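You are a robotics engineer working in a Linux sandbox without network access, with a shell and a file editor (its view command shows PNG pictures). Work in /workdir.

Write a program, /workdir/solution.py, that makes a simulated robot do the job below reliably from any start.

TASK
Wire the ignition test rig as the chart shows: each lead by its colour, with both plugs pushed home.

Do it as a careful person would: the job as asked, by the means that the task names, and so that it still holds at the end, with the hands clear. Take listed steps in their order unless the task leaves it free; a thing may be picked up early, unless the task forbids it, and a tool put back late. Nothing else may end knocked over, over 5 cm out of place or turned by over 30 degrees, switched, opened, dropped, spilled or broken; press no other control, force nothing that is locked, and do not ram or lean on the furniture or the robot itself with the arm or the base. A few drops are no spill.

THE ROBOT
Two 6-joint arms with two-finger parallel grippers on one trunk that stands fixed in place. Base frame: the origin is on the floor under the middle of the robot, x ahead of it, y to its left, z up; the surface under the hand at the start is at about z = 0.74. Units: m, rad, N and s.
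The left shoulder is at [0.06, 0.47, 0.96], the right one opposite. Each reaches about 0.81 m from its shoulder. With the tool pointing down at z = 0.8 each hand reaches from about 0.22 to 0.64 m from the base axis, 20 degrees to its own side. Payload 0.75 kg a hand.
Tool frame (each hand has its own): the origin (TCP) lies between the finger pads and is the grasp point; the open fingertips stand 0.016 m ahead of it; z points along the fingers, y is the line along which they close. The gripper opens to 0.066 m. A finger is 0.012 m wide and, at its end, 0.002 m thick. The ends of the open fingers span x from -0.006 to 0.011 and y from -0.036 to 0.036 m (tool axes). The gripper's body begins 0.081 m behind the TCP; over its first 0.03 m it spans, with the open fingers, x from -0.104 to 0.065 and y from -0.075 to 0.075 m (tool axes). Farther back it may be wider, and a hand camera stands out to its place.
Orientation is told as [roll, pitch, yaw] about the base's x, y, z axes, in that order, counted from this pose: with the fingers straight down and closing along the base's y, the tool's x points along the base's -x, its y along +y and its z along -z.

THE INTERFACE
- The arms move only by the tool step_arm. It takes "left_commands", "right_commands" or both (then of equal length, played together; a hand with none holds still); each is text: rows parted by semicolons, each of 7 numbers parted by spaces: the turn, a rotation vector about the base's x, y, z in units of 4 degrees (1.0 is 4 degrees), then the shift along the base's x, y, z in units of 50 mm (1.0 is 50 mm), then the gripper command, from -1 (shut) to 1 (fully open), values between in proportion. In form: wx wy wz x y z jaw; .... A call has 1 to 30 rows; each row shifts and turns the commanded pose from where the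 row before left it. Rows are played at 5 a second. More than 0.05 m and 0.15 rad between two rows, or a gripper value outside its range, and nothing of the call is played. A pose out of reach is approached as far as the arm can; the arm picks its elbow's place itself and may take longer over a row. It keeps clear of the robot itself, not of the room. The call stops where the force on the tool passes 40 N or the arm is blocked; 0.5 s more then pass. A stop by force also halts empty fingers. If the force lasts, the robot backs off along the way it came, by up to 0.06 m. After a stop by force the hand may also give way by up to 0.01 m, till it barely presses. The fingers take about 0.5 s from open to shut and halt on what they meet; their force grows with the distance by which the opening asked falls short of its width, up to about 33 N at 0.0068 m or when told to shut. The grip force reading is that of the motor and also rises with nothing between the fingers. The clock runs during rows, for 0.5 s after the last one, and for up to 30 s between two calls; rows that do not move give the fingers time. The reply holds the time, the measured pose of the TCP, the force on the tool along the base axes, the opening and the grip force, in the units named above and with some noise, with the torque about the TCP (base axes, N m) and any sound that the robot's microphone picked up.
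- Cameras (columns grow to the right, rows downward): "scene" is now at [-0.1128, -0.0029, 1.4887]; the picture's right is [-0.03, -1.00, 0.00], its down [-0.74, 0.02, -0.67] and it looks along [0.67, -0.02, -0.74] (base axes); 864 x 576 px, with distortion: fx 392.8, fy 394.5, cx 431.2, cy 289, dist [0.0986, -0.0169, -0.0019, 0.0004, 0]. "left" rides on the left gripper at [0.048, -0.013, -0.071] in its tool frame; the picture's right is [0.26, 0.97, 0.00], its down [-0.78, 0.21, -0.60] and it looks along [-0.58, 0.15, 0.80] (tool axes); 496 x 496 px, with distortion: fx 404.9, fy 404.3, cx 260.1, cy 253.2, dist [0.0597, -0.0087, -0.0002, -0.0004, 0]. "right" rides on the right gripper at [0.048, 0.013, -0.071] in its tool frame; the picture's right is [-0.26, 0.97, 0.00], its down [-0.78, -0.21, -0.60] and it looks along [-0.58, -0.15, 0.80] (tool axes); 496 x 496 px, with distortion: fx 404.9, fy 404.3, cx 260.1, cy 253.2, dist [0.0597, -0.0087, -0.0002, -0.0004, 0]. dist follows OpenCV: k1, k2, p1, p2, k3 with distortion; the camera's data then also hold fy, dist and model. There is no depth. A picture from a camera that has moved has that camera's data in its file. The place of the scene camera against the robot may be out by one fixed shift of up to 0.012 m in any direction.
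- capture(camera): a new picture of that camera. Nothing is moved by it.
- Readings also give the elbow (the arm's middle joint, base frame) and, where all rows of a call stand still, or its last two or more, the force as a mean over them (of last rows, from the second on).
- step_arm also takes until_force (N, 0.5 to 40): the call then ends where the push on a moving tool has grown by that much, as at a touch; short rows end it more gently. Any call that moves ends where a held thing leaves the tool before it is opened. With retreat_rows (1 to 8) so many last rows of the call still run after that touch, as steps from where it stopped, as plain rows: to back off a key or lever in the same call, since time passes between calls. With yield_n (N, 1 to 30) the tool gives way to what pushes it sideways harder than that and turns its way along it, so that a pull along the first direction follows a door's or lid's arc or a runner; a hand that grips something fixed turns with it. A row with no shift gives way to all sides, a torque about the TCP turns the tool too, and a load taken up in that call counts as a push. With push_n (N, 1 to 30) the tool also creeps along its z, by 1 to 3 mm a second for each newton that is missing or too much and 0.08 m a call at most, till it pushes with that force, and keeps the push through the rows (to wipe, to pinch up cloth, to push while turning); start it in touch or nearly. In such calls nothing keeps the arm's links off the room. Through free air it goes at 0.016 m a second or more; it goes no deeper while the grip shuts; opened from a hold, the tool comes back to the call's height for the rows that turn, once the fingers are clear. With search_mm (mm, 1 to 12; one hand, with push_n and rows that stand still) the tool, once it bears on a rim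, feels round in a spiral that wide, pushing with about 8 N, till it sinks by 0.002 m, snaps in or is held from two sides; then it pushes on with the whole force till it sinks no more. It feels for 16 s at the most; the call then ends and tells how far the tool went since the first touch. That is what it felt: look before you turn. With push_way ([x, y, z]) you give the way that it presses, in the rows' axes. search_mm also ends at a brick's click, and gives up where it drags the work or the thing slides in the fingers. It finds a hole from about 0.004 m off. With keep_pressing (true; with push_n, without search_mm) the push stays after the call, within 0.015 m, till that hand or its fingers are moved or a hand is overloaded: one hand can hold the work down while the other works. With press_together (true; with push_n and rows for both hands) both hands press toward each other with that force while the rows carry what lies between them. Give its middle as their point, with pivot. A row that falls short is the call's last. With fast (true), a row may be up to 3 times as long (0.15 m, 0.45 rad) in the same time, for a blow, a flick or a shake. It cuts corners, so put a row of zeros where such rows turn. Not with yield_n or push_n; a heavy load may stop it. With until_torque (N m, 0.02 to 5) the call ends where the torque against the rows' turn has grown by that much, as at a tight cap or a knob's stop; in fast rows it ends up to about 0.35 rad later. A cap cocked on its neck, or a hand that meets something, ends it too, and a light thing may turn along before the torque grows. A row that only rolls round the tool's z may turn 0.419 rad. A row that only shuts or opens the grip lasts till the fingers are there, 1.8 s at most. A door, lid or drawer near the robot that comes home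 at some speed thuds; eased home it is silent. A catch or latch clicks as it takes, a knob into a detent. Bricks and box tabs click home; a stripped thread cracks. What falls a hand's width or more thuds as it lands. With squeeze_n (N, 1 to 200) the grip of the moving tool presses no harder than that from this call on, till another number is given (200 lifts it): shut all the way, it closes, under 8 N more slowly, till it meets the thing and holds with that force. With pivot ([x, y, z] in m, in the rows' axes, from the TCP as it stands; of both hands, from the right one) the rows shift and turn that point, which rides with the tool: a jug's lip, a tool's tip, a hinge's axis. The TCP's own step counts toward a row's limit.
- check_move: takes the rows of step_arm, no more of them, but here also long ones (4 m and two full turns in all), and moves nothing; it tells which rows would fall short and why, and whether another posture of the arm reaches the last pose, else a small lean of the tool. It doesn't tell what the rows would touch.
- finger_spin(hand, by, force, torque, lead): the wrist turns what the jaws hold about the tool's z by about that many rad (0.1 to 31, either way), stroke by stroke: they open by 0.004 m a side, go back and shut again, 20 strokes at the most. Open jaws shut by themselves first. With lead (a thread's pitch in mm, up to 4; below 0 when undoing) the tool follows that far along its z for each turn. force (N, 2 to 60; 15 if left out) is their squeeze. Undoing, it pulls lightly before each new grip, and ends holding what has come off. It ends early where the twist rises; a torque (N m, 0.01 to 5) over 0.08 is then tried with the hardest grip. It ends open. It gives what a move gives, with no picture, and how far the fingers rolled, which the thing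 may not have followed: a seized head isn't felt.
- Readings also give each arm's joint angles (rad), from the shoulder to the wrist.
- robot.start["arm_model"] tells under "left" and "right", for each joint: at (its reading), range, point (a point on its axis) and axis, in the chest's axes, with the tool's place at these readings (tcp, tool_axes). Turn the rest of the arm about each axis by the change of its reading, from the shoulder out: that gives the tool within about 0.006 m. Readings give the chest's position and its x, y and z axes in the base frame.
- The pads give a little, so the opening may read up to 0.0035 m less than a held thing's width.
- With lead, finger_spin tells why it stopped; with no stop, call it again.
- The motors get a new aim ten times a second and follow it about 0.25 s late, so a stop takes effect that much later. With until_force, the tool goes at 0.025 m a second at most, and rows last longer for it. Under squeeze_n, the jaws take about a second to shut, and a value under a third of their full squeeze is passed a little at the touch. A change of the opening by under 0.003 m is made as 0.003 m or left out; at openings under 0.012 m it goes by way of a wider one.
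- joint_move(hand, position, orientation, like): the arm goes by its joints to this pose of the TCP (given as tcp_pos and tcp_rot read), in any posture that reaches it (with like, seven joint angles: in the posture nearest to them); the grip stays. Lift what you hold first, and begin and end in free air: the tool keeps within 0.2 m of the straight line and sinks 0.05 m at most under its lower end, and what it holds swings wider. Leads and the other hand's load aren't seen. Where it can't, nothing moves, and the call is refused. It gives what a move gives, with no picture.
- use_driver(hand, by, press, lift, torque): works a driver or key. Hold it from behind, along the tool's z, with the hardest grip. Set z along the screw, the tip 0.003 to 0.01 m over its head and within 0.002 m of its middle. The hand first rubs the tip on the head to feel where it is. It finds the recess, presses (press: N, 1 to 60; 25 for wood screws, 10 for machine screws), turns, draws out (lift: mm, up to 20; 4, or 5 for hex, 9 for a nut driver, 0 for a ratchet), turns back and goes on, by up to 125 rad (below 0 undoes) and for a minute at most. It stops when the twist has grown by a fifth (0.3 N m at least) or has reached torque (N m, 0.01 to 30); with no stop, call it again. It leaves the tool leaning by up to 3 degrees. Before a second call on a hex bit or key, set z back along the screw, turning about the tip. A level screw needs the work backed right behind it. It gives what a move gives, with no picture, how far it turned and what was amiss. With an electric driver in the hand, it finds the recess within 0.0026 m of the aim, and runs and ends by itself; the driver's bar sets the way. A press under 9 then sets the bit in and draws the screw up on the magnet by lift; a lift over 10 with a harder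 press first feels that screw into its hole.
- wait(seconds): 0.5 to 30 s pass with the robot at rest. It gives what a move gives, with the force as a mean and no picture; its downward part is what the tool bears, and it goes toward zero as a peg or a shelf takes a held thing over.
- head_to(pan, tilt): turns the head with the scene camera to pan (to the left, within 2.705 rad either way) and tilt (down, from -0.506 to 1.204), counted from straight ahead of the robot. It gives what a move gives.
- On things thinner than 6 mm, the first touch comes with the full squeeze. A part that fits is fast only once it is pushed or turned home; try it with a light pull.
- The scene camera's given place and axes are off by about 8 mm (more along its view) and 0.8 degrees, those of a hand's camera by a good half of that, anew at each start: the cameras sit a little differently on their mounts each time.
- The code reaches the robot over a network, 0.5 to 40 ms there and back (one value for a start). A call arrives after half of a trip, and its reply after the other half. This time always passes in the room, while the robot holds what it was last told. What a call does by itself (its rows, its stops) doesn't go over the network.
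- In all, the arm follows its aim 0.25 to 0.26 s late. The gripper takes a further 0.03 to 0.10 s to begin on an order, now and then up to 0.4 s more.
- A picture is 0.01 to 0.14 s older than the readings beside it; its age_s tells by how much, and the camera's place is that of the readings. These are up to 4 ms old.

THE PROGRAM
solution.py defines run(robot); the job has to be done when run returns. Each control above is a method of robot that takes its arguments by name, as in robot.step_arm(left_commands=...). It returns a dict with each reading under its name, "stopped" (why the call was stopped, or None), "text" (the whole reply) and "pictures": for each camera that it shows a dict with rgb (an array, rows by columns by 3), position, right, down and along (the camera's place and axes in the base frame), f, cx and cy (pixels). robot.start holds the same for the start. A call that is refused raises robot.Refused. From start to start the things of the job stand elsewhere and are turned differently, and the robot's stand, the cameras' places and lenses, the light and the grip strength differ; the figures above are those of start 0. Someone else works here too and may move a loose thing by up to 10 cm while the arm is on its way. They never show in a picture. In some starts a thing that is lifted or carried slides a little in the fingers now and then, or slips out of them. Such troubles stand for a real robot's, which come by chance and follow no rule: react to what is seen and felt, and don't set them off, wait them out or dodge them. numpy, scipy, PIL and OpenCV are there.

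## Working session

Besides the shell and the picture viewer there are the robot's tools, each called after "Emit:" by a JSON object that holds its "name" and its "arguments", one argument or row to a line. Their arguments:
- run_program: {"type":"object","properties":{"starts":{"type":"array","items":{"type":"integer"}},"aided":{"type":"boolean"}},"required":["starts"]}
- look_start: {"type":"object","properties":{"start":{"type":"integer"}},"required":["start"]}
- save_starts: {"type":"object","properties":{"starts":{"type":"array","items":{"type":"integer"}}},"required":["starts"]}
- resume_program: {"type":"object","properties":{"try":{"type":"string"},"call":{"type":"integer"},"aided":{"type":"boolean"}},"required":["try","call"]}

Start 0 reads:
time_s: 0.0
left_tcp_pos: [0.2685, 0.1075, 1.0676]
left_tcp_rot: [0.016, 0.009, -0.003]
left_force: [0.2, 0.1, 0.4]
left_torque: [-0.07, 0.01, 0.02]
left_width: 0.0661
left_grasp_force: 0.1
left_joint angles: [1.049, 0.216, 0.0, 1.264, 0.0, 1.679, 1.044]
left_elbow: [0.1211, 0.364, 1.24]
right_tcp_pos: [0.3718, -0.1887, 1.0233]
right_tcp_rot: [-0.012, 0.012, -0.002]
right_force: [-0.6, -0.4, -0.3]
right_torque: [-0.04, -0.02, -0.03]
right_width: 0.0661
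right_grasp_force: 0.0
right_joint angles: [0.735, 0.22, 0.0, 1.407, 0.0, 1.532, 0.735]
right_elbow: [0.1521, -0.3869, 1.2399]
chest position: [0.0, -0.0001, 0.9601]
chest axes: [[1.0, 0.0, 0.0], [0.0, 1.0, 0.0], [0.0, 0.0, 1.0]]
head pan, tilt: [-0.031, 0.831]
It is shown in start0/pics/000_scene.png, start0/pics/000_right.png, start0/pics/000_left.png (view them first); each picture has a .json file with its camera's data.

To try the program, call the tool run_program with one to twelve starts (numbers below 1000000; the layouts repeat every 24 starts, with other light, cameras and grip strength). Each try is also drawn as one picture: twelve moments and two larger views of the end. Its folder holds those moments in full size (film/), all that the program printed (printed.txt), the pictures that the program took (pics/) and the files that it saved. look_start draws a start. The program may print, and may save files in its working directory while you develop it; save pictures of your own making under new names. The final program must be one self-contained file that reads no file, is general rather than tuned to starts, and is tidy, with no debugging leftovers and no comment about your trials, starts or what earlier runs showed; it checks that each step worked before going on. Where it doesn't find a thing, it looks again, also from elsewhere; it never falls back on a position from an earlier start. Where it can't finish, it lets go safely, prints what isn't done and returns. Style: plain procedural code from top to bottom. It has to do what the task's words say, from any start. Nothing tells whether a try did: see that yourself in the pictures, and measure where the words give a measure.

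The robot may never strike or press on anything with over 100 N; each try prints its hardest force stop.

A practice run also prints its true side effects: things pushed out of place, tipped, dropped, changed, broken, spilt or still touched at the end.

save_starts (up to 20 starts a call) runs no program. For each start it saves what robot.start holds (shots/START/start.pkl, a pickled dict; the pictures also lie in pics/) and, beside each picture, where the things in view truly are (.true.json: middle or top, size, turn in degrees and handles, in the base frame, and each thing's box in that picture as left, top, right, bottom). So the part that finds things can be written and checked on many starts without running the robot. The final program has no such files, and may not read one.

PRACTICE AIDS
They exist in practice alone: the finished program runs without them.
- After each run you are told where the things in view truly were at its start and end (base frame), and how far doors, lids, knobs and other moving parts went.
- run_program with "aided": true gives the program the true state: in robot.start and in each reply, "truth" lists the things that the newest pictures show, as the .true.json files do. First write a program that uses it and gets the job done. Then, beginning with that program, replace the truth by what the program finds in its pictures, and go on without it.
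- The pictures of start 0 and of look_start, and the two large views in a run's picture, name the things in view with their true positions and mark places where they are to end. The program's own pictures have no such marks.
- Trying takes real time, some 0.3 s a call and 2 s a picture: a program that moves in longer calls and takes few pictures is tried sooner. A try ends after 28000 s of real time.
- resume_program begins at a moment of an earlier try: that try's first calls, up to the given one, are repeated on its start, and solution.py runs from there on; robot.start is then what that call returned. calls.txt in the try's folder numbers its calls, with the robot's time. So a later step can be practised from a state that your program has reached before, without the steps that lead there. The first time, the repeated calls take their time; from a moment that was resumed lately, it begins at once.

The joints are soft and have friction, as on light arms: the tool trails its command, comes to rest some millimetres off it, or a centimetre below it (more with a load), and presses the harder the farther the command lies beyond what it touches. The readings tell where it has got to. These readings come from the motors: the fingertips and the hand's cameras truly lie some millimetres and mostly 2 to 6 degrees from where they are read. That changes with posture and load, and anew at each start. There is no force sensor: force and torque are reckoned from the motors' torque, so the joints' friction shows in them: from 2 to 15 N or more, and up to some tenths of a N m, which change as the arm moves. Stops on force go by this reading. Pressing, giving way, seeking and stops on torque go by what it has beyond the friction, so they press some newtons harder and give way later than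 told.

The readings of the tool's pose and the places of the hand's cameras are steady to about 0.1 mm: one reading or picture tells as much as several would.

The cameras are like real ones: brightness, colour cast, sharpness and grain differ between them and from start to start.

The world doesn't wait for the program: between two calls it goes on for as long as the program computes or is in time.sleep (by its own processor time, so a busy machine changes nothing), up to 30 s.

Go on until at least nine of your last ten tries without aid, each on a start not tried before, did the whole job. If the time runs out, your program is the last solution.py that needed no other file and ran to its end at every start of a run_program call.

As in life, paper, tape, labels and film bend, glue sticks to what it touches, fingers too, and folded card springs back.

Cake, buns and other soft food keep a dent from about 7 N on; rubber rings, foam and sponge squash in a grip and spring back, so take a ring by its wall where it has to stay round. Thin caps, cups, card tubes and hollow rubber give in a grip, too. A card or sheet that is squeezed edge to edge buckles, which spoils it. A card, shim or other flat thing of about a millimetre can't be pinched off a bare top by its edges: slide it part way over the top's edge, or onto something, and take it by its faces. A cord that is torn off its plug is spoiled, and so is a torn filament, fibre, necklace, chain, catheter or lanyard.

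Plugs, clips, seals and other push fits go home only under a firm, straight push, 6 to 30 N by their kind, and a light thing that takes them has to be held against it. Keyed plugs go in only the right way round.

```bash
cd /workdir; ls -laR . | head -50; cat start0/pics/*.json; nproc; free -g; python3 -c "import cv2, scipy, numpy; print(cv2.__version__, scipy.__version__, numpy.__version__)"
```

```text
.:
total 16
drwxr-xr-x  4 agent agent 4096 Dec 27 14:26 .
drwxr-xr-x 22 root  root  4096 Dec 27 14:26 ..
drwxr-xr-x  2 agent agent 4096 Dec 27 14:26 pics
drwxr-xr-x  3 agent agent 4096 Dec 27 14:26 start0

./pics:
total 8
drwxr-xr-x 2 agent agent 4096 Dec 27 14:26 .
drwxr-xr-x 4 agent agent 4096 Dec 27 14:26 ..

./start0:
total 12
drwxr-xr-x 3 agent agent 4096 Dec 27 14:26 .
drwxr-xr-x 4 agent agent 4096 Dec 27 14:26 ..
drwxr-xr-x 2 agent agent 4096 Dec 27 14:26 pics

./start0/pics:
total 1272
drwxr-xr-x 2 agent agent   4096 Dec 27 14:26 .
drwxr-xr-x 3 agent agent   4096 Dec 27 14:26 ..
-rw-r--r-- 1 agent agent    276 Jan  1  1970 000_left.json
-rw-r--r-- 1 agent agent 395616 Jan  1  1970 000_left.png
-rw-r--r-- 1 agent agent    277 Jan  1  1970 000_right.json
-rw-r--r-- 1 agent agent 303412 Jan  1  1970 000_right.png
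-rw-r--r-- 1 agent agent    278 Jan  1  1970 000_scene.json
-rw-r--r-- 1 agent agent 576558 Jan  1  1970 000_scene.png
{"position": [0.2217, 0.0942, 1.1389], "right": [-0.2525, 0.9674, 0.016], "down": [0.7812, 0.1941, 0.5934], "along": [0.571, 0.1623, -0.8048], "f": 404.9, "cx": 260.1, "cy": 253.2, "fy": 404.3, "dist": [0.0597, -0.0087, -0.0002, -0.0004, 0], "model": "radial", "age_s": 0.114}{"position": [0.3248, -0.1753, 1.095], "right": [0.2579, 0.9661, -0.0144], "down": [0.7821, -0.2, 0.5902], "along": [0.5673, -0.1635, -0.8072], "f": 404.9, "cx": 260.1, "cy": 253.2, "fy": 404.3, "dist": [0.0597, -0.0087, -0.0002, -0.0004, 0], "model": "radial", "age_s": 0.088}{"position": [-0.1128, -0.0029, 1.4887], "right": [-0.031, -0.9995, 0.0], "down": [-0.7387, 0.0229, -0.6737], "along": [0.6734, -0.0209, -0.739], "f": 392.8, "cx": 431.2, "cy": 289.0, "fy": 394.5, "dist": [0.0986, -0.0169, -0.0019, 0.0004, 0], "model": "radial", "age_s": 0.099}2
               total        used        free      shared  buff/cache   available
Mem:               3           0           3           0           0           3
Swap:              0           0           0
4.12.0 1.16.1 2.3.5
```

View /workdir/start0/pics/000_scene.png

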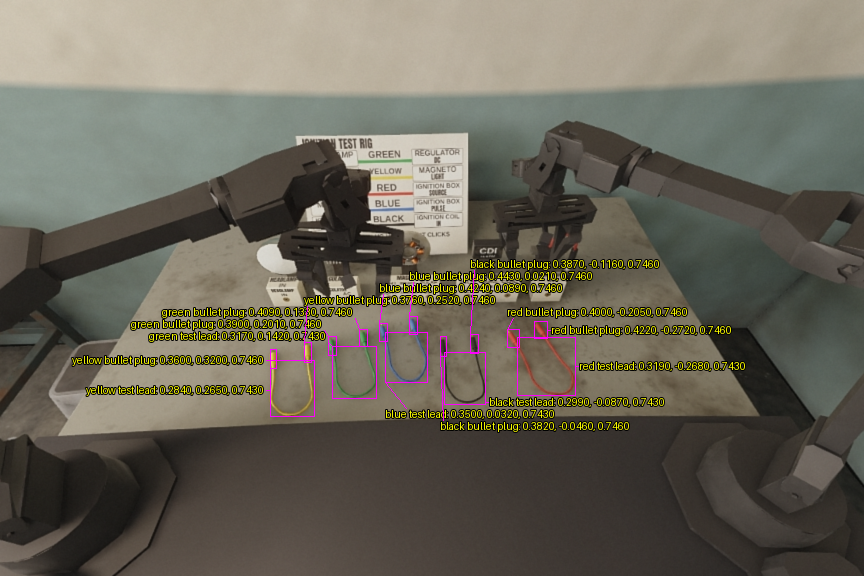

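View /workdir/start0/pics/000_right.png

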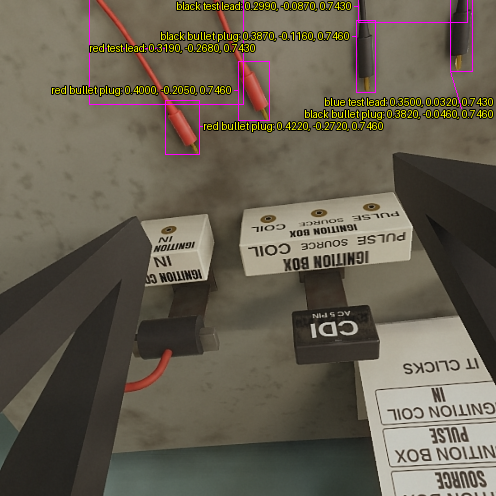

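View /workdir/start0/pics/000_left.png

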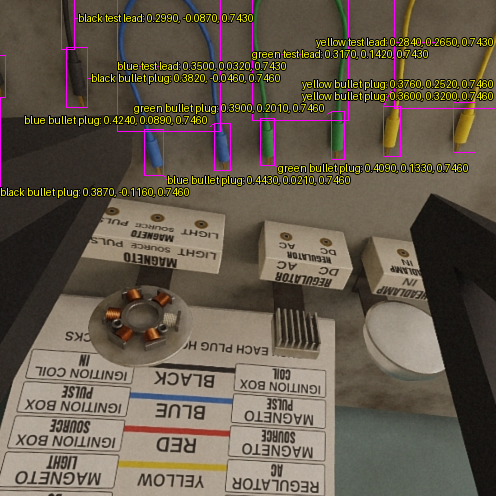

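Emit:
{"name": "save_starts", "arguments": {
  "starts": [0,1,2,3,4,5,6,7,8,9,10,11,12,13,14,15,16,17,18,19]
}}

```text
shots/0: start.pkl, pics/000_scene.true.json, pics/000_right.true.json, pics/000_left.true.json
shots/1: start.pkl, pics/000_scene.true.json, pics/000_right.true.json, pics/000_left.true.json
shots/2: start.pkl, pics/000_scene.true.json, pics/000_right.true.json, pics/000_left.true.json
shots/3: start.pkl, pics/000_scene.true.json, pics/000_right.true.json, pics/000_left.true.json
shots/4: start.pkl, pics/000_scene.true.json, pics/000_right.true.json, pics/000_left.true.json
shots/5: start.pkl, pics/000_scene.true.json, pics/000_right.true.json, pics/000_left.true.json
shots/6: start.pkl, pics/000_scene.true.json, pics/000_right.true.json, pics/000_left.true.json
shots/7: start.pkl, pics/000_scene.true.json, pics/000_right.true.json, pics/000_left.true.json
shots/8: start.pkl, pics/000_scene.true.json, pics/000_right.true.json, pics/000_left.true.json
shots/9: start.pkl, pics/000_scene.true.json, pics/000_right.true.json, pics/000_left.true.json
shots/10: start.pkl, pics/000_scene.true.json, pics/000_right.true.json, pics/000_left.true.json
shots/11: start.pkl, pics/000_scene.true.json, pics/000_right.true.json, pics/000_left.true.json
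shots/12: start.pkl, pics/000_scene.true.json, pics/000_right.true.json, pics/000_left.true.json
shots/13: start.pkl, pics/000_scene.true.json, pics/000_right.true.json, pics/000_left.true.json
shots/14: start.pkl, pics/000_scene.true.json, pics/000_right.true.json, pics/000_left.true.json
shots/15: start.pkl, pics/000_scene.true.json, pics/000_right.true.json, pics/000_left.true.json
shots/16: start.pkl, pics/000_scene.true.json, pics/000_right.true.json, pics/000_left.true.json
shots/17: start.pkl, pics/000_scene.true.json, pics/000_right.true.json, pics/000_left.true.json
shots/18: start.pkl, pics/000_scene.true.json, pics/000_right.true.json, pics/000_left.true.json
shots/19: start.pkl, pics/000_scene.true.json, pics/000_right.true.json, pics/000_left.true.json
```

Emit:
{"name": "look_start", "arguments": {
  "start": 1
}}

```text
time_s: 0.0
left_tcp_pos: [0.3726, 0.3298, 1.1123]
left_tcp_rot: [0.007, 0.012, 0.0]
left_force: [-0.3, 0.3, 0.5]
left_torque: [-0.02, -0.01, 0.03]
left_width: 0.066
left_grasp_force: 0.0
left_joint angles: [0.422, -0.031, 0.0, 1.435, -0.002, 1.754, 0.421]
left_elbow: [0.1051, 0.45, 1.2622]
right_tcp_pos: [0.288, -0.0161, 1.0433]
right_tcp_rot: [-0.018, 0.009, 0.005]
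right_force: [-0.5, -0.3, 0.7]
right_torque: [0.0, 0.0, 0.0]
right_width: 0.066
right_grasp_force: 0.1
right_joint angles: [1.105, 0.609, 0.0, 0.724, 0.0, 1.829, 1.1]
right_elbow: [0.159, -0.2731, 1.1721]
chest position: [0.0001, -0.0, 0.9598]
chest axes: [[1.0, 0.0004, 0.0], [-0.0004, 1.0, 0.0], [0.0, 0.0, 1.0]]
head pan, tilt: [0.209, 1.028]
pictures: runs/002_start1/pics/000_scene.png, runs/002_start1/pics/000_right.png, runs/002_start1/pics/000_left.png
```

```bash
cd /workdir; ls shots/0 shots/0/pics runs/*; cat shots/0/pics/000_scene.true.json; python3 -c "
import pickle
d=pickle.load(open('shots/0/start.pkl','rb'))
for k,v in d.items():
    if k=='pictures':
        for c,p in v.items(): print(c,{a:(b if a!='rgb' else b.shape) for a,b in p.items()})
    else: print(k,repr(v))
"
```

```text
runs/002_start1:
pics

shots/0:
pics
start.pkl

shots/0/pics:
000_left.json
000_left.png
000_left.true.json
000_right.json
000_right.png
000_right.true.json
000_scene.json
000_scene.png
000_scene.true.json
{"time_s": 0.0, "things": [{"name": "green test lead", "centre": [0.317, 0.142, 0.743], "corners": [[0.271, 0.152, 0.742], [0.29, 0.102, 0.742], [0.387, 0.127, 0.746], [0.368, 0.194, 0.746]], "top_z": 0.746, "box": [332, 346, 376, 398]}, {"name": "green bullet plug", "centre": [0.39, 0.201, 0.746], "size": [0.012, 0.012, 0.05], "yaw": -74.0, "tilt": 90, "foot_top_z": [0.74, 0.752], "box": [328, 336, 336, 355]}, {"name": "green bullet plug", "centre": [0.409, 0.133, 0.746], "size": [0.012, 0.012, 0.05], "yaw": -74.0, "tilt": 90, "foot_top_z": [0.74, 0.752], "box": [359, 329, 367, 346]}, {"name": "yellow test lead", "centre": [0.284, 0.265, 0.743], "corners": [[0.24, 0.277, 0.742], [0.252, 0.229, 0.742], [0.354, 0.246, 0.746], [0.338, 0.314, 0.746]], "top_z": 0.746, "box": [270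, 360, 314, 416]}, {"name": "yellow bullet plug", "centre": [0.36, 0.32, 0.746], "size": [0.012, 0.012, 0.05], "yaw": -76.0, "tilt": 90, "foot_top_z": [0.74, 0.752], "box": [270, 349, 276, 368]}, {"name": "yellow bullet plug", "centre": [0.376, 0.252, 0.746], "size": [0.012, 0.012, 0.05], "yaw": -76.0, "tilt": 90, "foot_top_z": [0.74, 0.752], "box": [304, 342, 311, 362]}, {"name": "red test lead", "centre": [0.319, -0.268, 0.743], "corners": [[0.268, -0.254, 0.742], [0.286, -0.31, 0.742], [0.4, -0.279, 0.746], [0.379, -0.212, 0.746]], "top_z": 0.746, "box": [517, 337, 575, 395]}, {"name": "red bullet plug", "centre": [0.4, -0.205, 0.746], "size": [0.012, 0.012, 0.05], "yaw": -72.0, "tilt": 90, "foot_top_z": [0.74, 0.752], "box": [507, 329, 519, 347]}, {"name": "red bullet plug", "centre": [0.422, -0.272, 0.746], "size": [0.012, 0.012, 0.05], "yaw": -72.0, "tilt": 90, "foot_top_z": [0.74, 0.752], "box": [534, 321, 547, 338]}, {"name": "blue test lead", "centre": [0.35, 0.032, 0.743], "corners": [[0.302, 0.043, 0.742], [0.317, 0.0, 0.742], [0.42, 0.015, 0.746], [0.401, 0.083, 0.746]], "top_z": 0.746, "box": [385, 332, 427, 382]}, {"name": "blue bullet plug", "centre": [0.424, 0.089, 0.746], "size": [0.012, 0.012, 0.05], "yaw": -74.0, "tilt": 90, "foot_top_z": [0.74, 0.752], "box": [379, 323, 387, 341]}, {"name": "blue bullet plug", "centre": [0.443, 0.021, 0.746], "size": [0.012, 0.012, 0.05], "yaw": -74.0, "tilt": 90, "foot_top_z": [0.74, 0.752], "box": [409, 316, 417, 334]}, {"name": "black test lead", "centre": [0.299, -0.087, 0.743], "corners": [[0.256, -0.068, 0.742], [0.264, -0.122, 0.742], [0.364, -0.117, 0.746], [0.359, -0.047, 0.746]], "top_z": 0.746, "box": [444, 352, 485, 404]}, {"name": "black bullet plug", "centre": [0.382, -0.046, 0.746], "size": [0.012, 0.012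, 0.05], "yaw": -86.0, "tilt": 90, "foot_top_z": [0.74, 0.752], "box": [440, 336, 446, 356]}, {"name": "black bullet plug", "centre": [0.387, -0.116, 0.746], "size": [0.012, 0.012, 0.05], "yaw": -86.0, "tilt": 90, "foot_top_z": [0.74, 0.752], "box": [470, 334, 478, 353]}]}stopped None
text 'time_s: 0.0\nleft_tcp_pos: [0.2685, 0.1075, 1.0676]\nleft_tcp_rot: [0.016, 0.009, -0.003]\nleft_force: [0.2, 0.1, 0.4]\nleft_torque: [-0.07, 0.01, 0.02]\nleft_width: 0.0661\nleft_grasp_force: 0.1\nleft_joint angles: [1.049, 0.216, 0.0, 1.264, 0.0, 1.679, 1.044]\nleft_elbow: [0.1211, 0.364, 1.24]\nright_tcp_pos: [0.3718, -0.1887, 1.0233]\nright_tcp_rot: [-0.012, 0.012, -0.002]\nright_force: [-0.6, -0.4, -0.3]\nright_torque: [-0.04, -0.02, -0.03]\nright_width: 0.0661\nright_grasp_force: 0.0\nright_joint angles: [0.735, 0.22, 0.0, 1.407, 0.0, 1.532, 0.735]\nright_elbow: [0.1521, -0.3869, 1.2399]\nchest position: [0.0, -0.0001, 0.9601]\nchest axes: [[1.0, 0.0, 0.0], [0.0, 1.0, 0.0], [0.0, 0.0, 1.0]]\nhead pan, tilt: [-0.031, 0.831]'
time_s 0.0
left_tcp_pos [0.2685, 0.1075, 1.0676]
left_tcp_rot [0.016, 0.009, -0.003]
left_force [0.2, 0.1, 0.4]
left_torque [-0.07, 0.01, 0.02]
left_width 0.0661
left_grasp_force 0.1
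left_joint angles [1.049, 0.216, 0.0, 1.264, 0.0, 1.679, 1.044]
left_elbow [0.1211, 0.364, 1.24]
right_tcp_pos [0.3718, -0.1887, 1.0233]
right_tcp_rot [-0.012, 0.012, -0.002]
right_force [-0.6, -0.4, -0.3]
right_torque [-0.04, -0.02, -0.03]
right_width 0.0661
right_grasp_force 0.0
right_joint angles [0.735, 0.22, 0.0, 1.407, 0.0, 1.532, 0.735]
right_elbow [0.1521, -0.3869, 1.2399]
chest position [0.0, -0.0001, 0.9601]
chest axes [[1.0, 0.0, 0.0], [0.0, 1.0, 0.0], [0.0, 0.0, 1.0]]
head pan, tilt [-0.031, 0.831]
scene {'position': array([-0.1128, -0.0029,  1.4887]), 'right': array([-0.031 , -0.9995,  0.    ]), 'down': array([-0.7387,  0.0229, -0.6737]), 'along': array([ 0.6734, -0.0209, -0.739 ]), 'f': 392.8, 'cx': 431.2, 'cy': 289.0, 'fy': 394.5, 'dist': array([ 0.0986, -0.0169, -0.0019,  0.0004,  0.    ]), 'model': 'radial', 'age_s': 0.099, 'rgb': (576, 864, 3)}
right {'position': array([ 0.3248, -0.1753,  1.095 ]), 'right': array([ 0.2579,  0.9661, -0.0144]), 'down': array([ 0.7821, -0.2   ,  0.5902]), 'along': array([ 0.5673, -0.1635, -0.8072]), 'f': 404.9, 'cx': 260.1, 'cy': 253.2, 'fy': 404.3, 'dist': array([ 0.0597, -0.0087, -0.0002, -0.0004,  0.    ]), 'model': 'radial', 'age_s': 0.088, 'rgb': (496, 496, 3)}
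left {'position': array([0.2217, 0.0942, 1.1389]), 'right': array([-0.2525,  0.9674,  0.016 ]), 'down': array([0.7812, 0.1941, 0.5934]), 'along': array([ 0.571 ,  0.1623, -0.8048]), 'f': 404.9, 'cx': 260.1, 'cy': 253.2, 'fy': 404.3, 'dist': array([ 0.0597, -0.0087, -0.0002, -0.0004,  0.    ]), 'model': 'radial', 'age_s': 0.114, 'rgb': (496, 496, 3)}
arm_model {'left': {'at': [1.04912, 0.21677, 0.0, 1.26379, 0.0, 1.67848, 1.04441], 'range': [[-3.05433, 3.05433], [-1.81514, 1.22173], [0.0, 0.0], [0.03491, 3.10669], [-3.05433, 3.05433], [-1.8326, 2.19911], [-3.05433, 3.05433]], 'point': [[0.06, 0.47, -0.048], [0.06, 0.47, 0.0], [0.06, 0.47, 0.0], [0.1211, 0.3636, 0.2802], [0.2204, 0.191, 0.2982], [0.27, 0.1046, 0.3072], [0.2691, 0.1062, 0.2025]], 'axis': [[0.0, 0.0, -1.0], [0.867, 0.4984, 0.0], [0.0, 0.0, 0.0], [0.867, 0.4984, 0.0], [-0.4963, 0.8634, -0.0901], [0.867, 0.4984, -0.0001], [0.0088, -0.0151, 0.9998]], 'slides': [False, False, False, False, False, False, False], 'tcp': [0.2684, 0.1076, 0.1075], 'tool_axes': [[-1.0, 0.0038, 0.0081], [0.0039, 0.9999, 0.0151], [-0.008, 0.0151, -0.9999]]}, 'right': {'at': [0.73426, 0.22026, 0.0, 1.40639, 0.0, 1.53188, 0.73531], 'range': [[-3.05433, 3.05433], [-1.81514, 1.22173], [0.0, 0.0], [0.03491, 3.10669], [-3.05433, 3.05433], [-1.8326, 2.19911], [-3.05433, 3.05433]], 'point': [[0.06, -0.47, -0.0481], [0.06, -0.47, 0.0], [0.06, -0.47, 0.0], [0.1518, -0.3871, 0.2797], [0.3, -0.2533, 0.2686], [0.3742, -0.1865, 0.263], [0.3729, -0.1876, 0.1583]], 'axis': [[0.0, 0.0, 1.0], [-0.67, 0.7424, 0.0], [0.0, 0.0, 0.0], [-0.67, 0.7424, 0.0], [0.7412, 0.669, -0.0558], [-0.67, 0.7424, 0.0], [-0.0125, -0.0114, -0.9999]], 'slides': [False, False, False, False, False, False, False], 'tcp': [0.3717, -0.1887, 0.0633], 'tool_axes': [[-0.9999, 0.002,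 0.0117], [0.0019, 0.9999, -0.0114], [-0.0118, -0.0114, -0.9999]]}}
```

View /workdir/runs/002_start1/pics/000_scene.png

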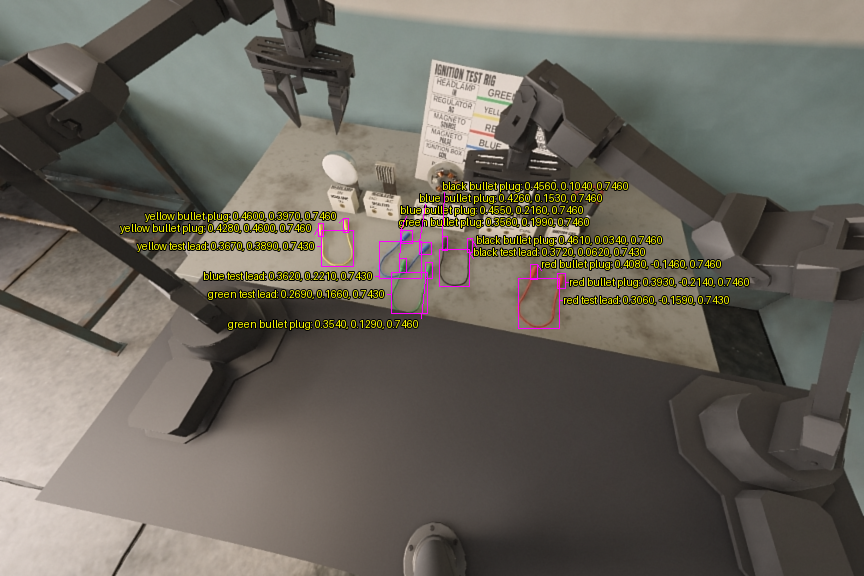

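Emit:
{"name": "save_starts", "arguments": {
  "starts": [20,21,22,23]
}}

```text
shots/20: start.pkl, pics/000_scene.true.json, pics/000_right.true.json, pics/000_left.true.json
shots/21: start.pkl, pics/000_scene.true.json, pics/000_right.true.json, pics/000_left.true.json
shots/22: start.pkl, pics/000_scene.true.json, pics/000_right.true.json, pics/000_left.true.json
shots/23: start.pkl, pics/000_scene.true.json, pics/000_right.true.json, pics/000_left.true.json
```

```bash
cd /workdir; mkdir -p dev; cat > dev/mont.py <<'E'
import pickle,cv2,numpy as np,sys
for k in range(0,20,4):
    ims=[]
    for s in range(k,k+4):
        d=pickle.load(open(f'shots/{s}/start.pkl','rb'))
        im=d['pictures']['scene']['rgb'][:,:,::-1].copy()
        cv2.putText(im,str(s),(10,30),0,1,(0,0,255),2)
        ims.append(im)
    cv2.imwrite(f'dev/m{k}.png',np.vstack([np.hstack(ims[:2]),np.hstack(ims[2:])]))
E
python3 dev/mont.py
```

```text
(no output)
```

View /workdir/dev/m0.png

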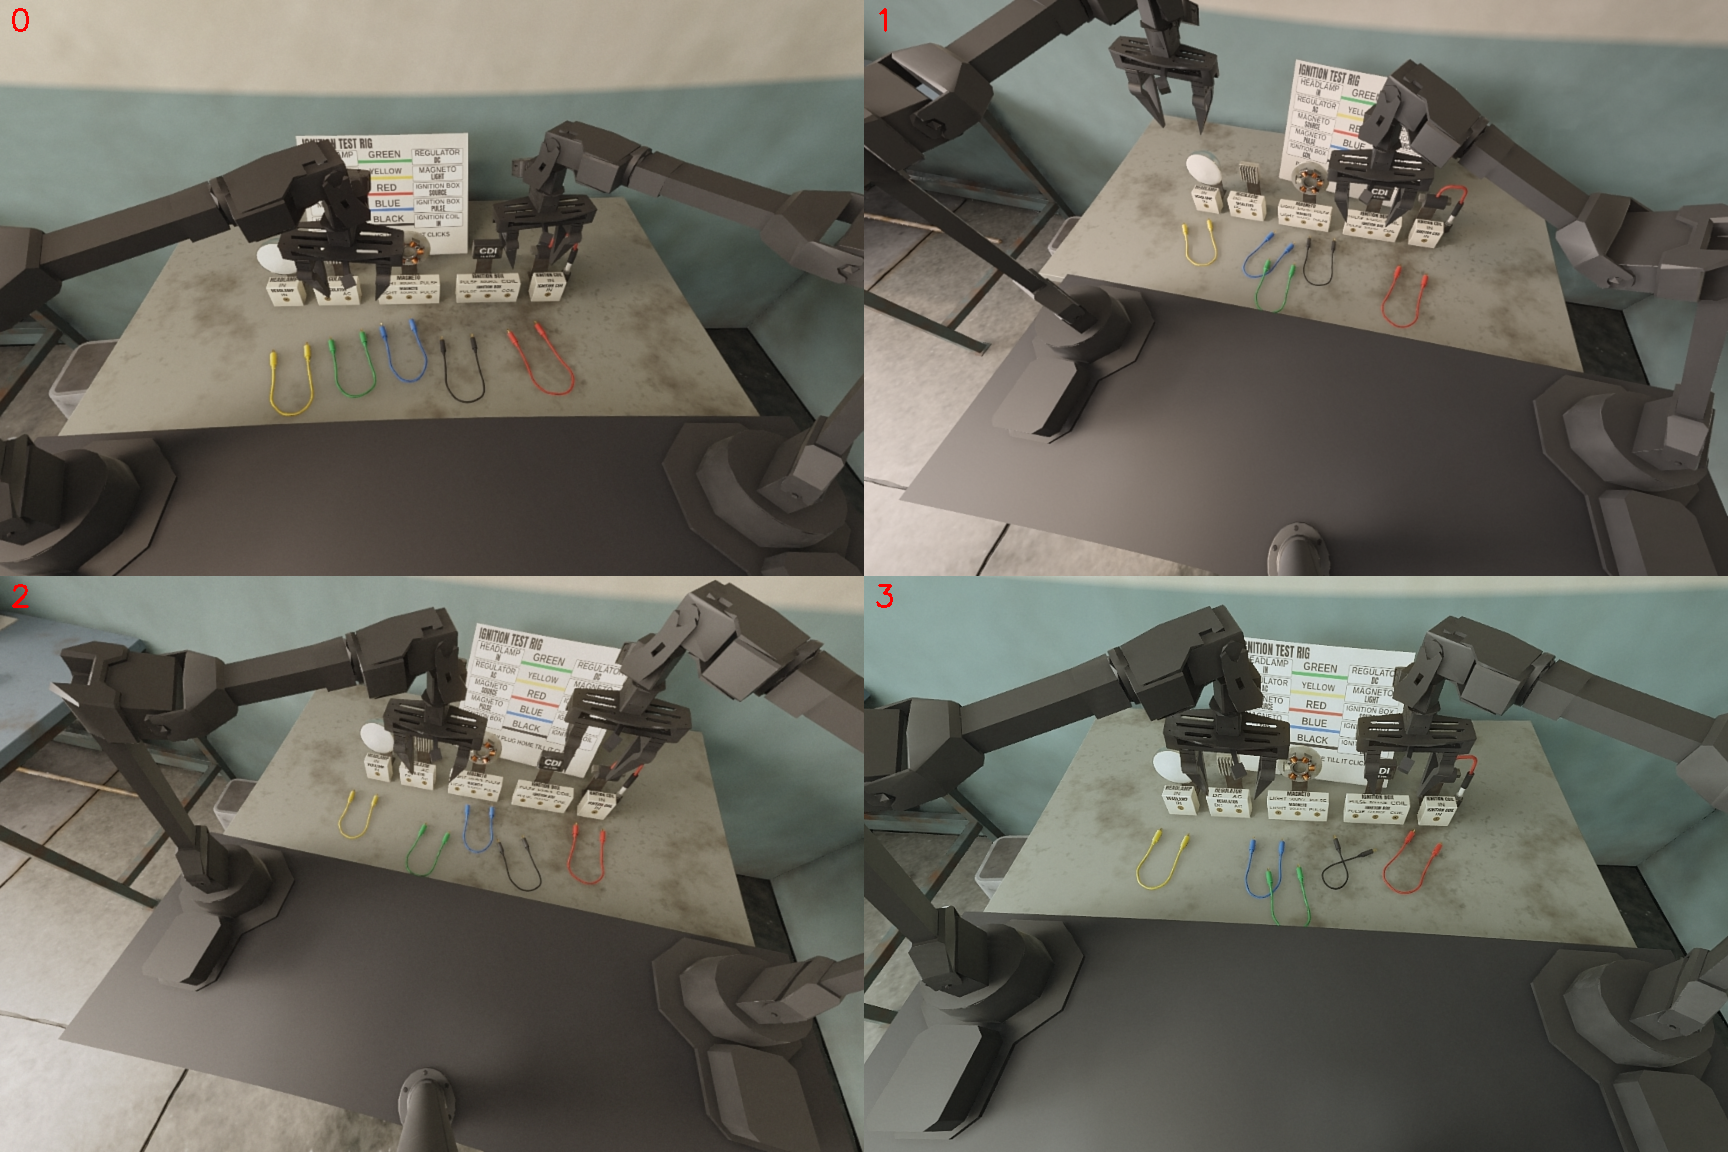

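View /workdir/dev/m4.png

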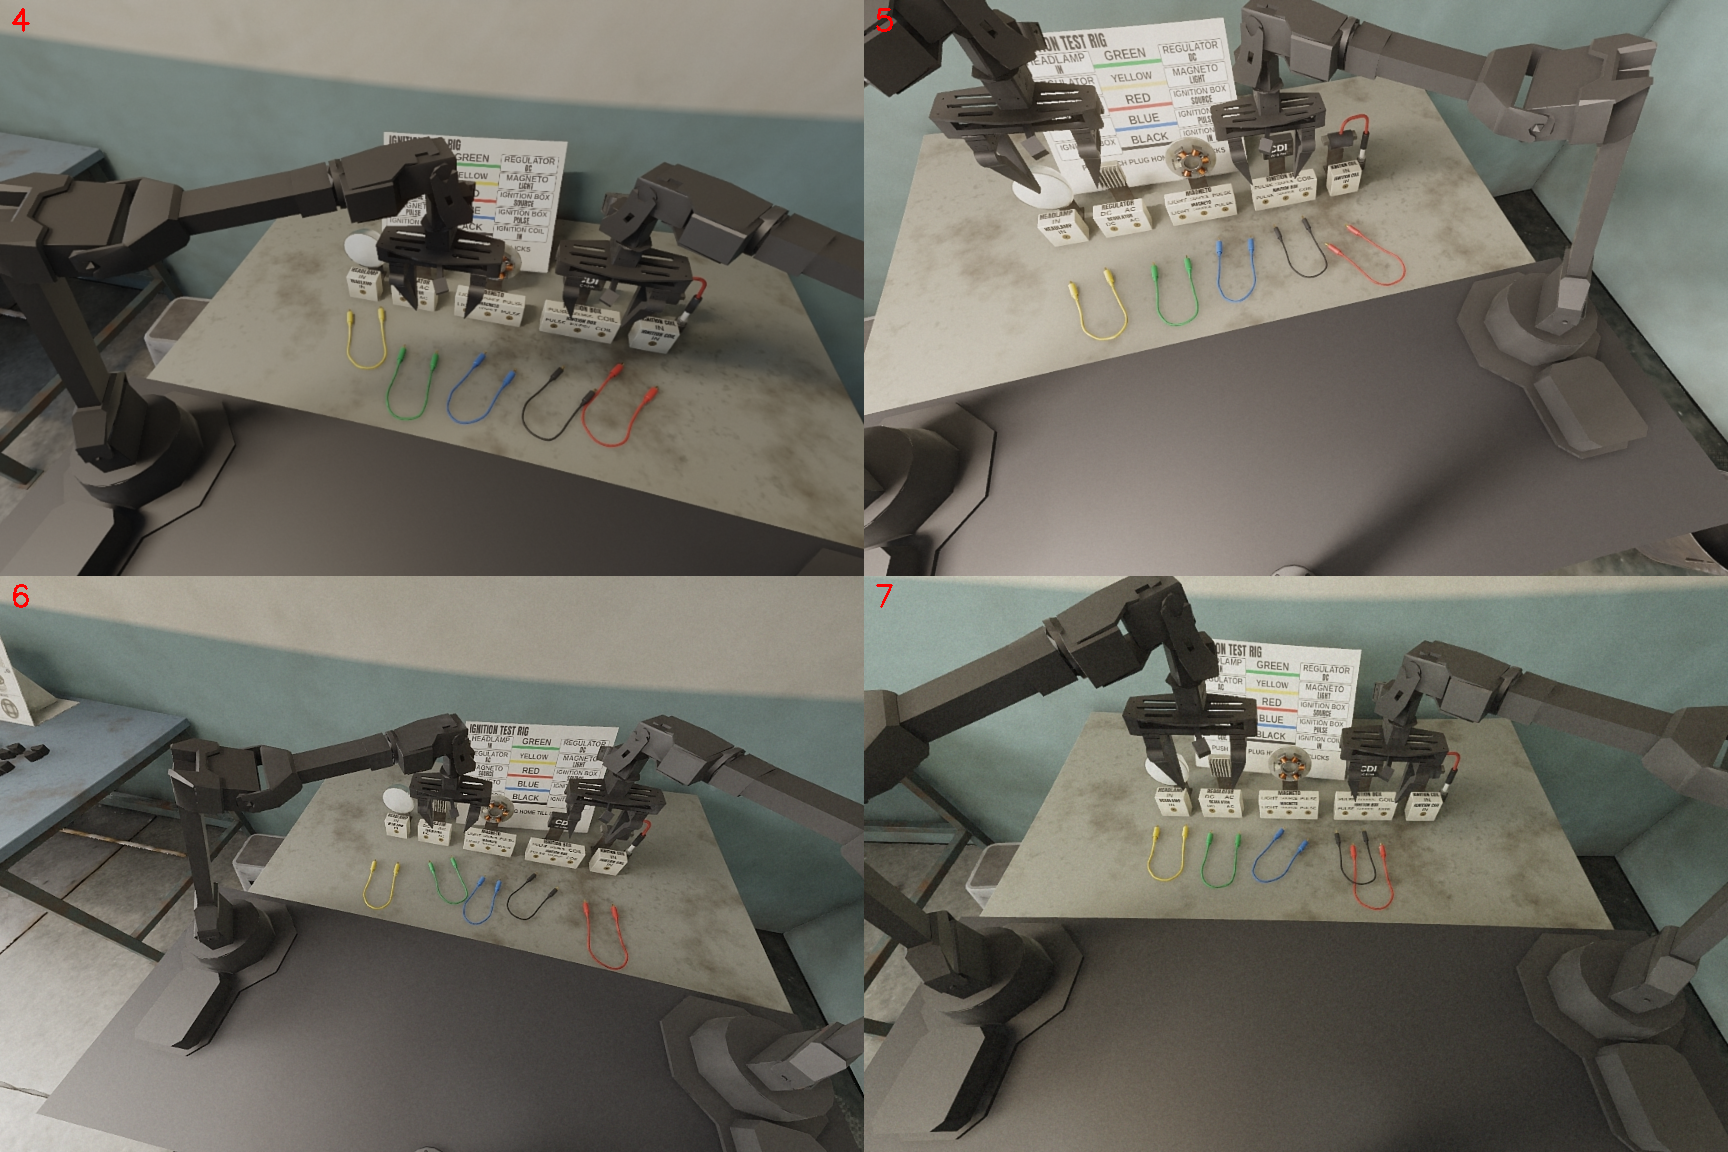

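```bash
cd /workdir; cat > dev/mont.py <<'E'
import pickle,cv2,numpy as np,sys,json
ims=[]
for s in range(8,24):
    d=pickle.load(open(f'shots/{s}/start.pkl','rb'))
    im=d['pictures']['scene']['rgb'][:,:,::-1].copy()
    t=json.load(open(f'shots/{s}/pics/000_scene.true.json'))['things']
    b=np.array([x['box'] for x in t]); cx=int((b[:,0].min()+b[:,2].max())/2); cy=int(b[:,3].max())
    x0=np.clip(cx-230,0,864-460); y0=np.clip(cy-330,0,576-340)
    im=im[y0:y0+340,x0:x0+460].copy()
    cv2.putText(im,str(s),(10,30),0,1,(0,0,255),2)
    ims.append(im)
cv2.imwrite(f'dev/mA.png',np.vstack([np.hstack(ims[i:i+4]) for i in range(0,16,4)]))
for s in range(24):
    t=json.load(open(f'shots/{s}/pics/000_scene.true.json'))['things']
    print(s,' '.join(f"{x['name'][:3]}({x['centre'][0]:.2f},{x['centre'][1]:.2f},{x['centre'][2]:.3f},{x['yaw']+90:.0f})" for x in t if 'plug' in x['name']))
E
python3 dev/mont.py
```

```text
0 gre(0.39,0.20,0.746,16) gre(0.41,0.13,0.746,16) yel(0.36,0.32,0.746,14) yel(0.38,0.25,0.746,14) red(0.40,-0.20,0.746,18) red(0.42,-0.27,0.746,18) blu(0.42,0.09,0.746,16) blu(0.44,0.02,0.746,16) bla(0.38,-0.05,0.746,4) bla(0.39,-0.12,0.746,4)
1 gre(0.36,0.20,0.746,-2) gre(0.35,0.13,0.746,-2) yel(0.43,0.46,0.746,27) yel(0.46,0.40,0.746,27) red(0.41,-0.15,0.746,-12) red(0.39,-0.21,0.746,-12) blu(0.46,0.22,0.746,-25) blu(0.43,0.15,0.746,-25) bla(0.46,0.10,0.746,4) bla(0.46,0.03,0.746,4)
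2 gre(0.36,0.14,0.746,-11) gre(0.35,0.08,0.746,-11) yel(0.43,0.38,0.746,1) yel(0.43,0.31,0.746,1) red(0.45,-0.27,0.746,-4) red(0.45,-0.34,0.746,-4) blu(0.46,0.04,0.746,6) blu(0.47,-0.03,0.746,6) bla(0.35,-0.07,0.746,25) bla(0.38,-0.14,0.746,25)
3 gre(0.33,0.08,0.746,13) gre(0.35,0.02,0.746,12) yel(0.43,0.36,0.746,-10) yel(0.42,0.29,0.746,-10) red(0.47,-0.24,0.746,-30) red(0.43,-0.30,0.746,-31) blu(0.42,0.13,0.746,-1) blu(0.42,0.06,0.746,-1) bla(0.44,-0.07,0.747,196) bla(0.41,-0.14,0.746,118)
4 gre(0.38,0.19,0.746,0) gre(0.38,0.12,0.746,0) yel(0.45,0.33,0.746,21) yel(0.47,0.27,0.746,21) red(0.44,-0.24,0.746,-34) red(0.40,-0.30,0.746,-34) blu(0.40,0.03,0.746,-24) blu(0.37,-0.03,0.746,-24) bla(0.41,-0.12,0.746,-33) bla(0.37,-0.18,0.746,-33)
5 gre(0.39,0.15,0.746,1) gre(0.40,0.08,0.746,1) yel(0.39,0.31,0.746,14) yel(0.40,0.25,0.746,14) red(0.36,-0.23,0.746,35) red(0.40,-0.29,0.746,35) blu(0.42,0.01,0.746,-8) blu(0.41,-0.06,0.746,-8) bla(0.43,-0.12,0.746,7) bla(0.44,-0.19,0.746,7)
6 gre(0.41,0.13,0.746,29) gre(0.45,0.07,0.746,29) yel(0.38,0.30,0.746,5) yel(0.39,0.23,0.746,5) red(0.38,-0.30,0.746,4) red(0.38,-0.37,0.746,4) blu(0.40,-0.02,0.746,-21) blu(0.40,-0.07,0.746,-10) bla(0.45,-0.16,0.746,-34) bla(0.41,-0.22,0.746,-34)
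7 gre(0.44,0.22,0.746,-2) gre(0.43,0.15,0.746,-1) yel(0.45,0.36,0.746,4) yel(0.46,0.29,0.746,4) red(0.41,-0.13,0.746,1) red(0.41,-0.20,0.746,2) blu(0.46,0.05,0.746,-31) blu(0.42,-0.01,0.746,-31) bla(0.45,-0.09,0.746,7) bla(0.45,-0.16,0.746,6)
8 gre(0.40,0.10,0.746,18) gre(0.42,0.04,0.746,18) yel(0.51,0.23,0.746,-23) yel(0.48,0.17,0.746,-23) red(0.37,-0.28,0.746,25) red(0.40,-0.34,0.746,25) blu(0.44,-0.01,0.746,-6) blu(0.43,-0.08,0.746,-6) bla(0.48,-0.19,0.746,14) bla(0.49,-0.26,0.746,14)
9 gre(0.49,0.27,0.746,1) gre(0.49,0.20,0.746,1) yel(0.50,0.31,0.746,4) yel(0.52,0.23,0.746,0) red(0.39,-0.19,0.746,14) red(0.41,-0.26,0.746,14) blu(0.47,0.12,0.746,-7) blu(0.46,0.06,0.746,-7) bla(0.42,-0.00,0.746,-15) bla(0.40,-0.07,0.746,-15)
10 gre(0.43,0.20,0.746,-21) gre(0.40,0.14,0.746,-21) yel(0.34,0.32,0.746,7) yel(0.35,0.25,0.746,7) red(0.41,-0.28,0.746,21) red(0.43,-0.35,0.746,21) blu(0.45,0.06,0.746,11) blu(0.46,-0.01,0.746,11) bla(0.42,-0.12,0.746,3) bla(0.43,-0.19,0.746,3)
11 gre(0.38,0.15,0.746,11) gre(0.39,0.09,0.746,11) yel(0.43,0.32,0.746,-6) yel(0.43,0.25,0.746,-6) red(0.36,-0.14,0.746,-20) red(0.34,-0.20,0.746,-21) blu(0.41,0.05,0.746,4) blu(0.41,-0.02,0.746,4) bla(0.43,-0.09,0.746,5) bla(0.44,-0.16,0.746,5)
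12 gre(0.36,0.03,0.746,-6) gre(0.35,-0.04,0.746,-6) yel(0.35,0.25,0.746,6) yel(0.36,0.18,0.746,6) red(0.36,-0.30,0.746,-28) red(0.33,-0.36,0.746,-28) blu(0.35,-0.09,0.746,31) blu(0.41,-0.18,0.746,9) bla(0.38,-0.14,0.746,0) bla(0.38,-0.21,0.746,0)
13 gre(0.50,0.10,0.746,10) gre(0.51,0.03,0.746,10) yel(0.47,0.30,0.746,14) yel(0.49,0.23,0.746,14) red(0.39,-0.27,0.746,-18) red(0.37,-0.33,0.746,-18) blu(0.49,-0.01,0.746,16) blu(0.52,-0.08,0.746,16) bla(0.43,-0.10,0.746,-4) bla(0.43,-0.17,0.746,-4)
14 gre(0.37,0.17,0.746,7) gre(0.38,0.10,0.746,7) yel(0.35,0.33,0.746,32) yel(0.39,0.28,0.746,32) red(0.45,-0.27,0.746,-21) red(0.42,-0.34,0.746,-21) blu(0.47,0.08,0.746,1) blu(0.47,0.01,0.746,1) bla(0.36,-0.07,0.746,-32) bla(0.33,-0.13,0.746,-32)
15 gre(0.35,0.04,0.746,-9) gre(0.34,-0.03,0.746,-9) yel(0.46,0.27,0.746,-21) yel(0.43,0.21,0.746,-20) red(0.41,-0.28,0.746,-32) red(0.37,-0.34,0.746,-32) blu(0.44,0.05,0.746,9) blu(0.45,-0.02,0.746,9) bla(0.43,-0.13,0.746,-2) bla(0.43,-0.20,0.746,-2)
16 gre(0.46,0.20,0.746,-26) gre(0.43,0.14,0.746,-26) yel(0.34,0.30,0.746,-28) yel(0.30,0.24,0.746,-28) red(0.34,-0.14,0.746,8) red(0.35,-0.21,0.746,8) blu(0.44,0.06,0.746,-26) blu(0.41,-0.00,0.746,-26) bla(0.42,-0.10,0.746,4) bla(0.42,-0.17,0.746,4)
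17 gre(0.43,0.11,0.746,27) gre(0.47,0.04,0.746,27) yel(0.47,0.30,0.746,29) yel(0.51,0.24,0.746,29) red(0.48,-0.26,0.746,-25) red(0.45,-0.33,0.746,-25) blu(0.47,-0.00,0.746,11) blu(0.48,-0.07,0.746,12) bla(0.45,-0.14,0.746,11) bla(0.46,-0.21,0.746,6)
18 gre(0.32,0.13,0.746,25) gre(0.35,0.07,0.746,25) yel(0.41,0.38,0.746,37) yel(0.46,0.32,0.746,37) red(0.43,-0.17,0.746,-24) red(0.42,-0.24,0.746,-23) blu(0.43,0.13,0.746,2) blu(0.43,0.06,0.746,3) bla(0.45,-0.06,0.746,6) bla(0.44,-0.12,0.746,7)
19 gre(0.37,0.13,0.746,-16) gre(0.35,0.06,0.746,-16) yel(0.36,0.26,0.746,13) yel(0.38,0.19,0.746,12) red(0.37,-0.25,0.746,-13) red(0.36,-0.32,0.746,-13) blu(0.40,-0.02,0.746,-8) blu(0.39,-0.09,0.746,-8) bla(0.40,-0.13,0.746,10) bla(0.41,-0.20,0.746,10)
20 gre(0.42,0.17,0.746,18) gre(0.45,0.11,0.746,18) yel(0.46,0.33,0.746,-34) yel(0.42,0.27,0.746,-34) red(0.40,-0.24,0.746,18) red(0.42,-0.30,0.746,18) blu(0.46,0.01,0.746,-2) blu(0.46,-0.06,0.746,-2) bla(0.35,0.02,0.746,2) bla(0.35,-0.05,0.746,2)
21 gre(0.45,0.26,0.746,-21) gre(0.42,0.20,0.746,-21) yel(0.41,0.46,0.746,14) yel(0.43,0.39,0.746,14) red(0.45,-0.10,0.746,1) red(0.45,-0.17,0.746,1) blu(0.42,0.13,0.746,21) blu(0.45,0.07,0.746,21) bla(0.34,0.03,0.746,-1) bla(0.34,-0.04,0.746,-1)
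22 gre(0.43,0.11,0.746,-13) gre(0.41,0.04,0.746,-13) yel(0.43,0.25,0.746,3) yel(0.44,0.18,0.746,3) red(0.39,-0.17,0.746,-12) red(0.38,-0.25,0.746,-16) blu(0.45,-0.04,0.746,4) blu(0.45,-0.11,0.746,4) bla(0.48,-0.18,0.746,-9) bla(0.47,-0.25,0.746,-9)
23 gre(0.41,0.15,0.746,-3) gre(0.40,0.08,0.746,-3) yel(0.39,0.35,0.746,1) yel(0.39,0.28,0.746,1) red(0.36,-0.23,0.746,-34) red(0.32,-0.29,0.746,-34) blu(0.40,0.01,0.746,-1) blu(0.40,-0.06,0.746,-1) bla(0.39,-0.14,0.746,27) bla(0.43,-0.20,0.746,27)
```

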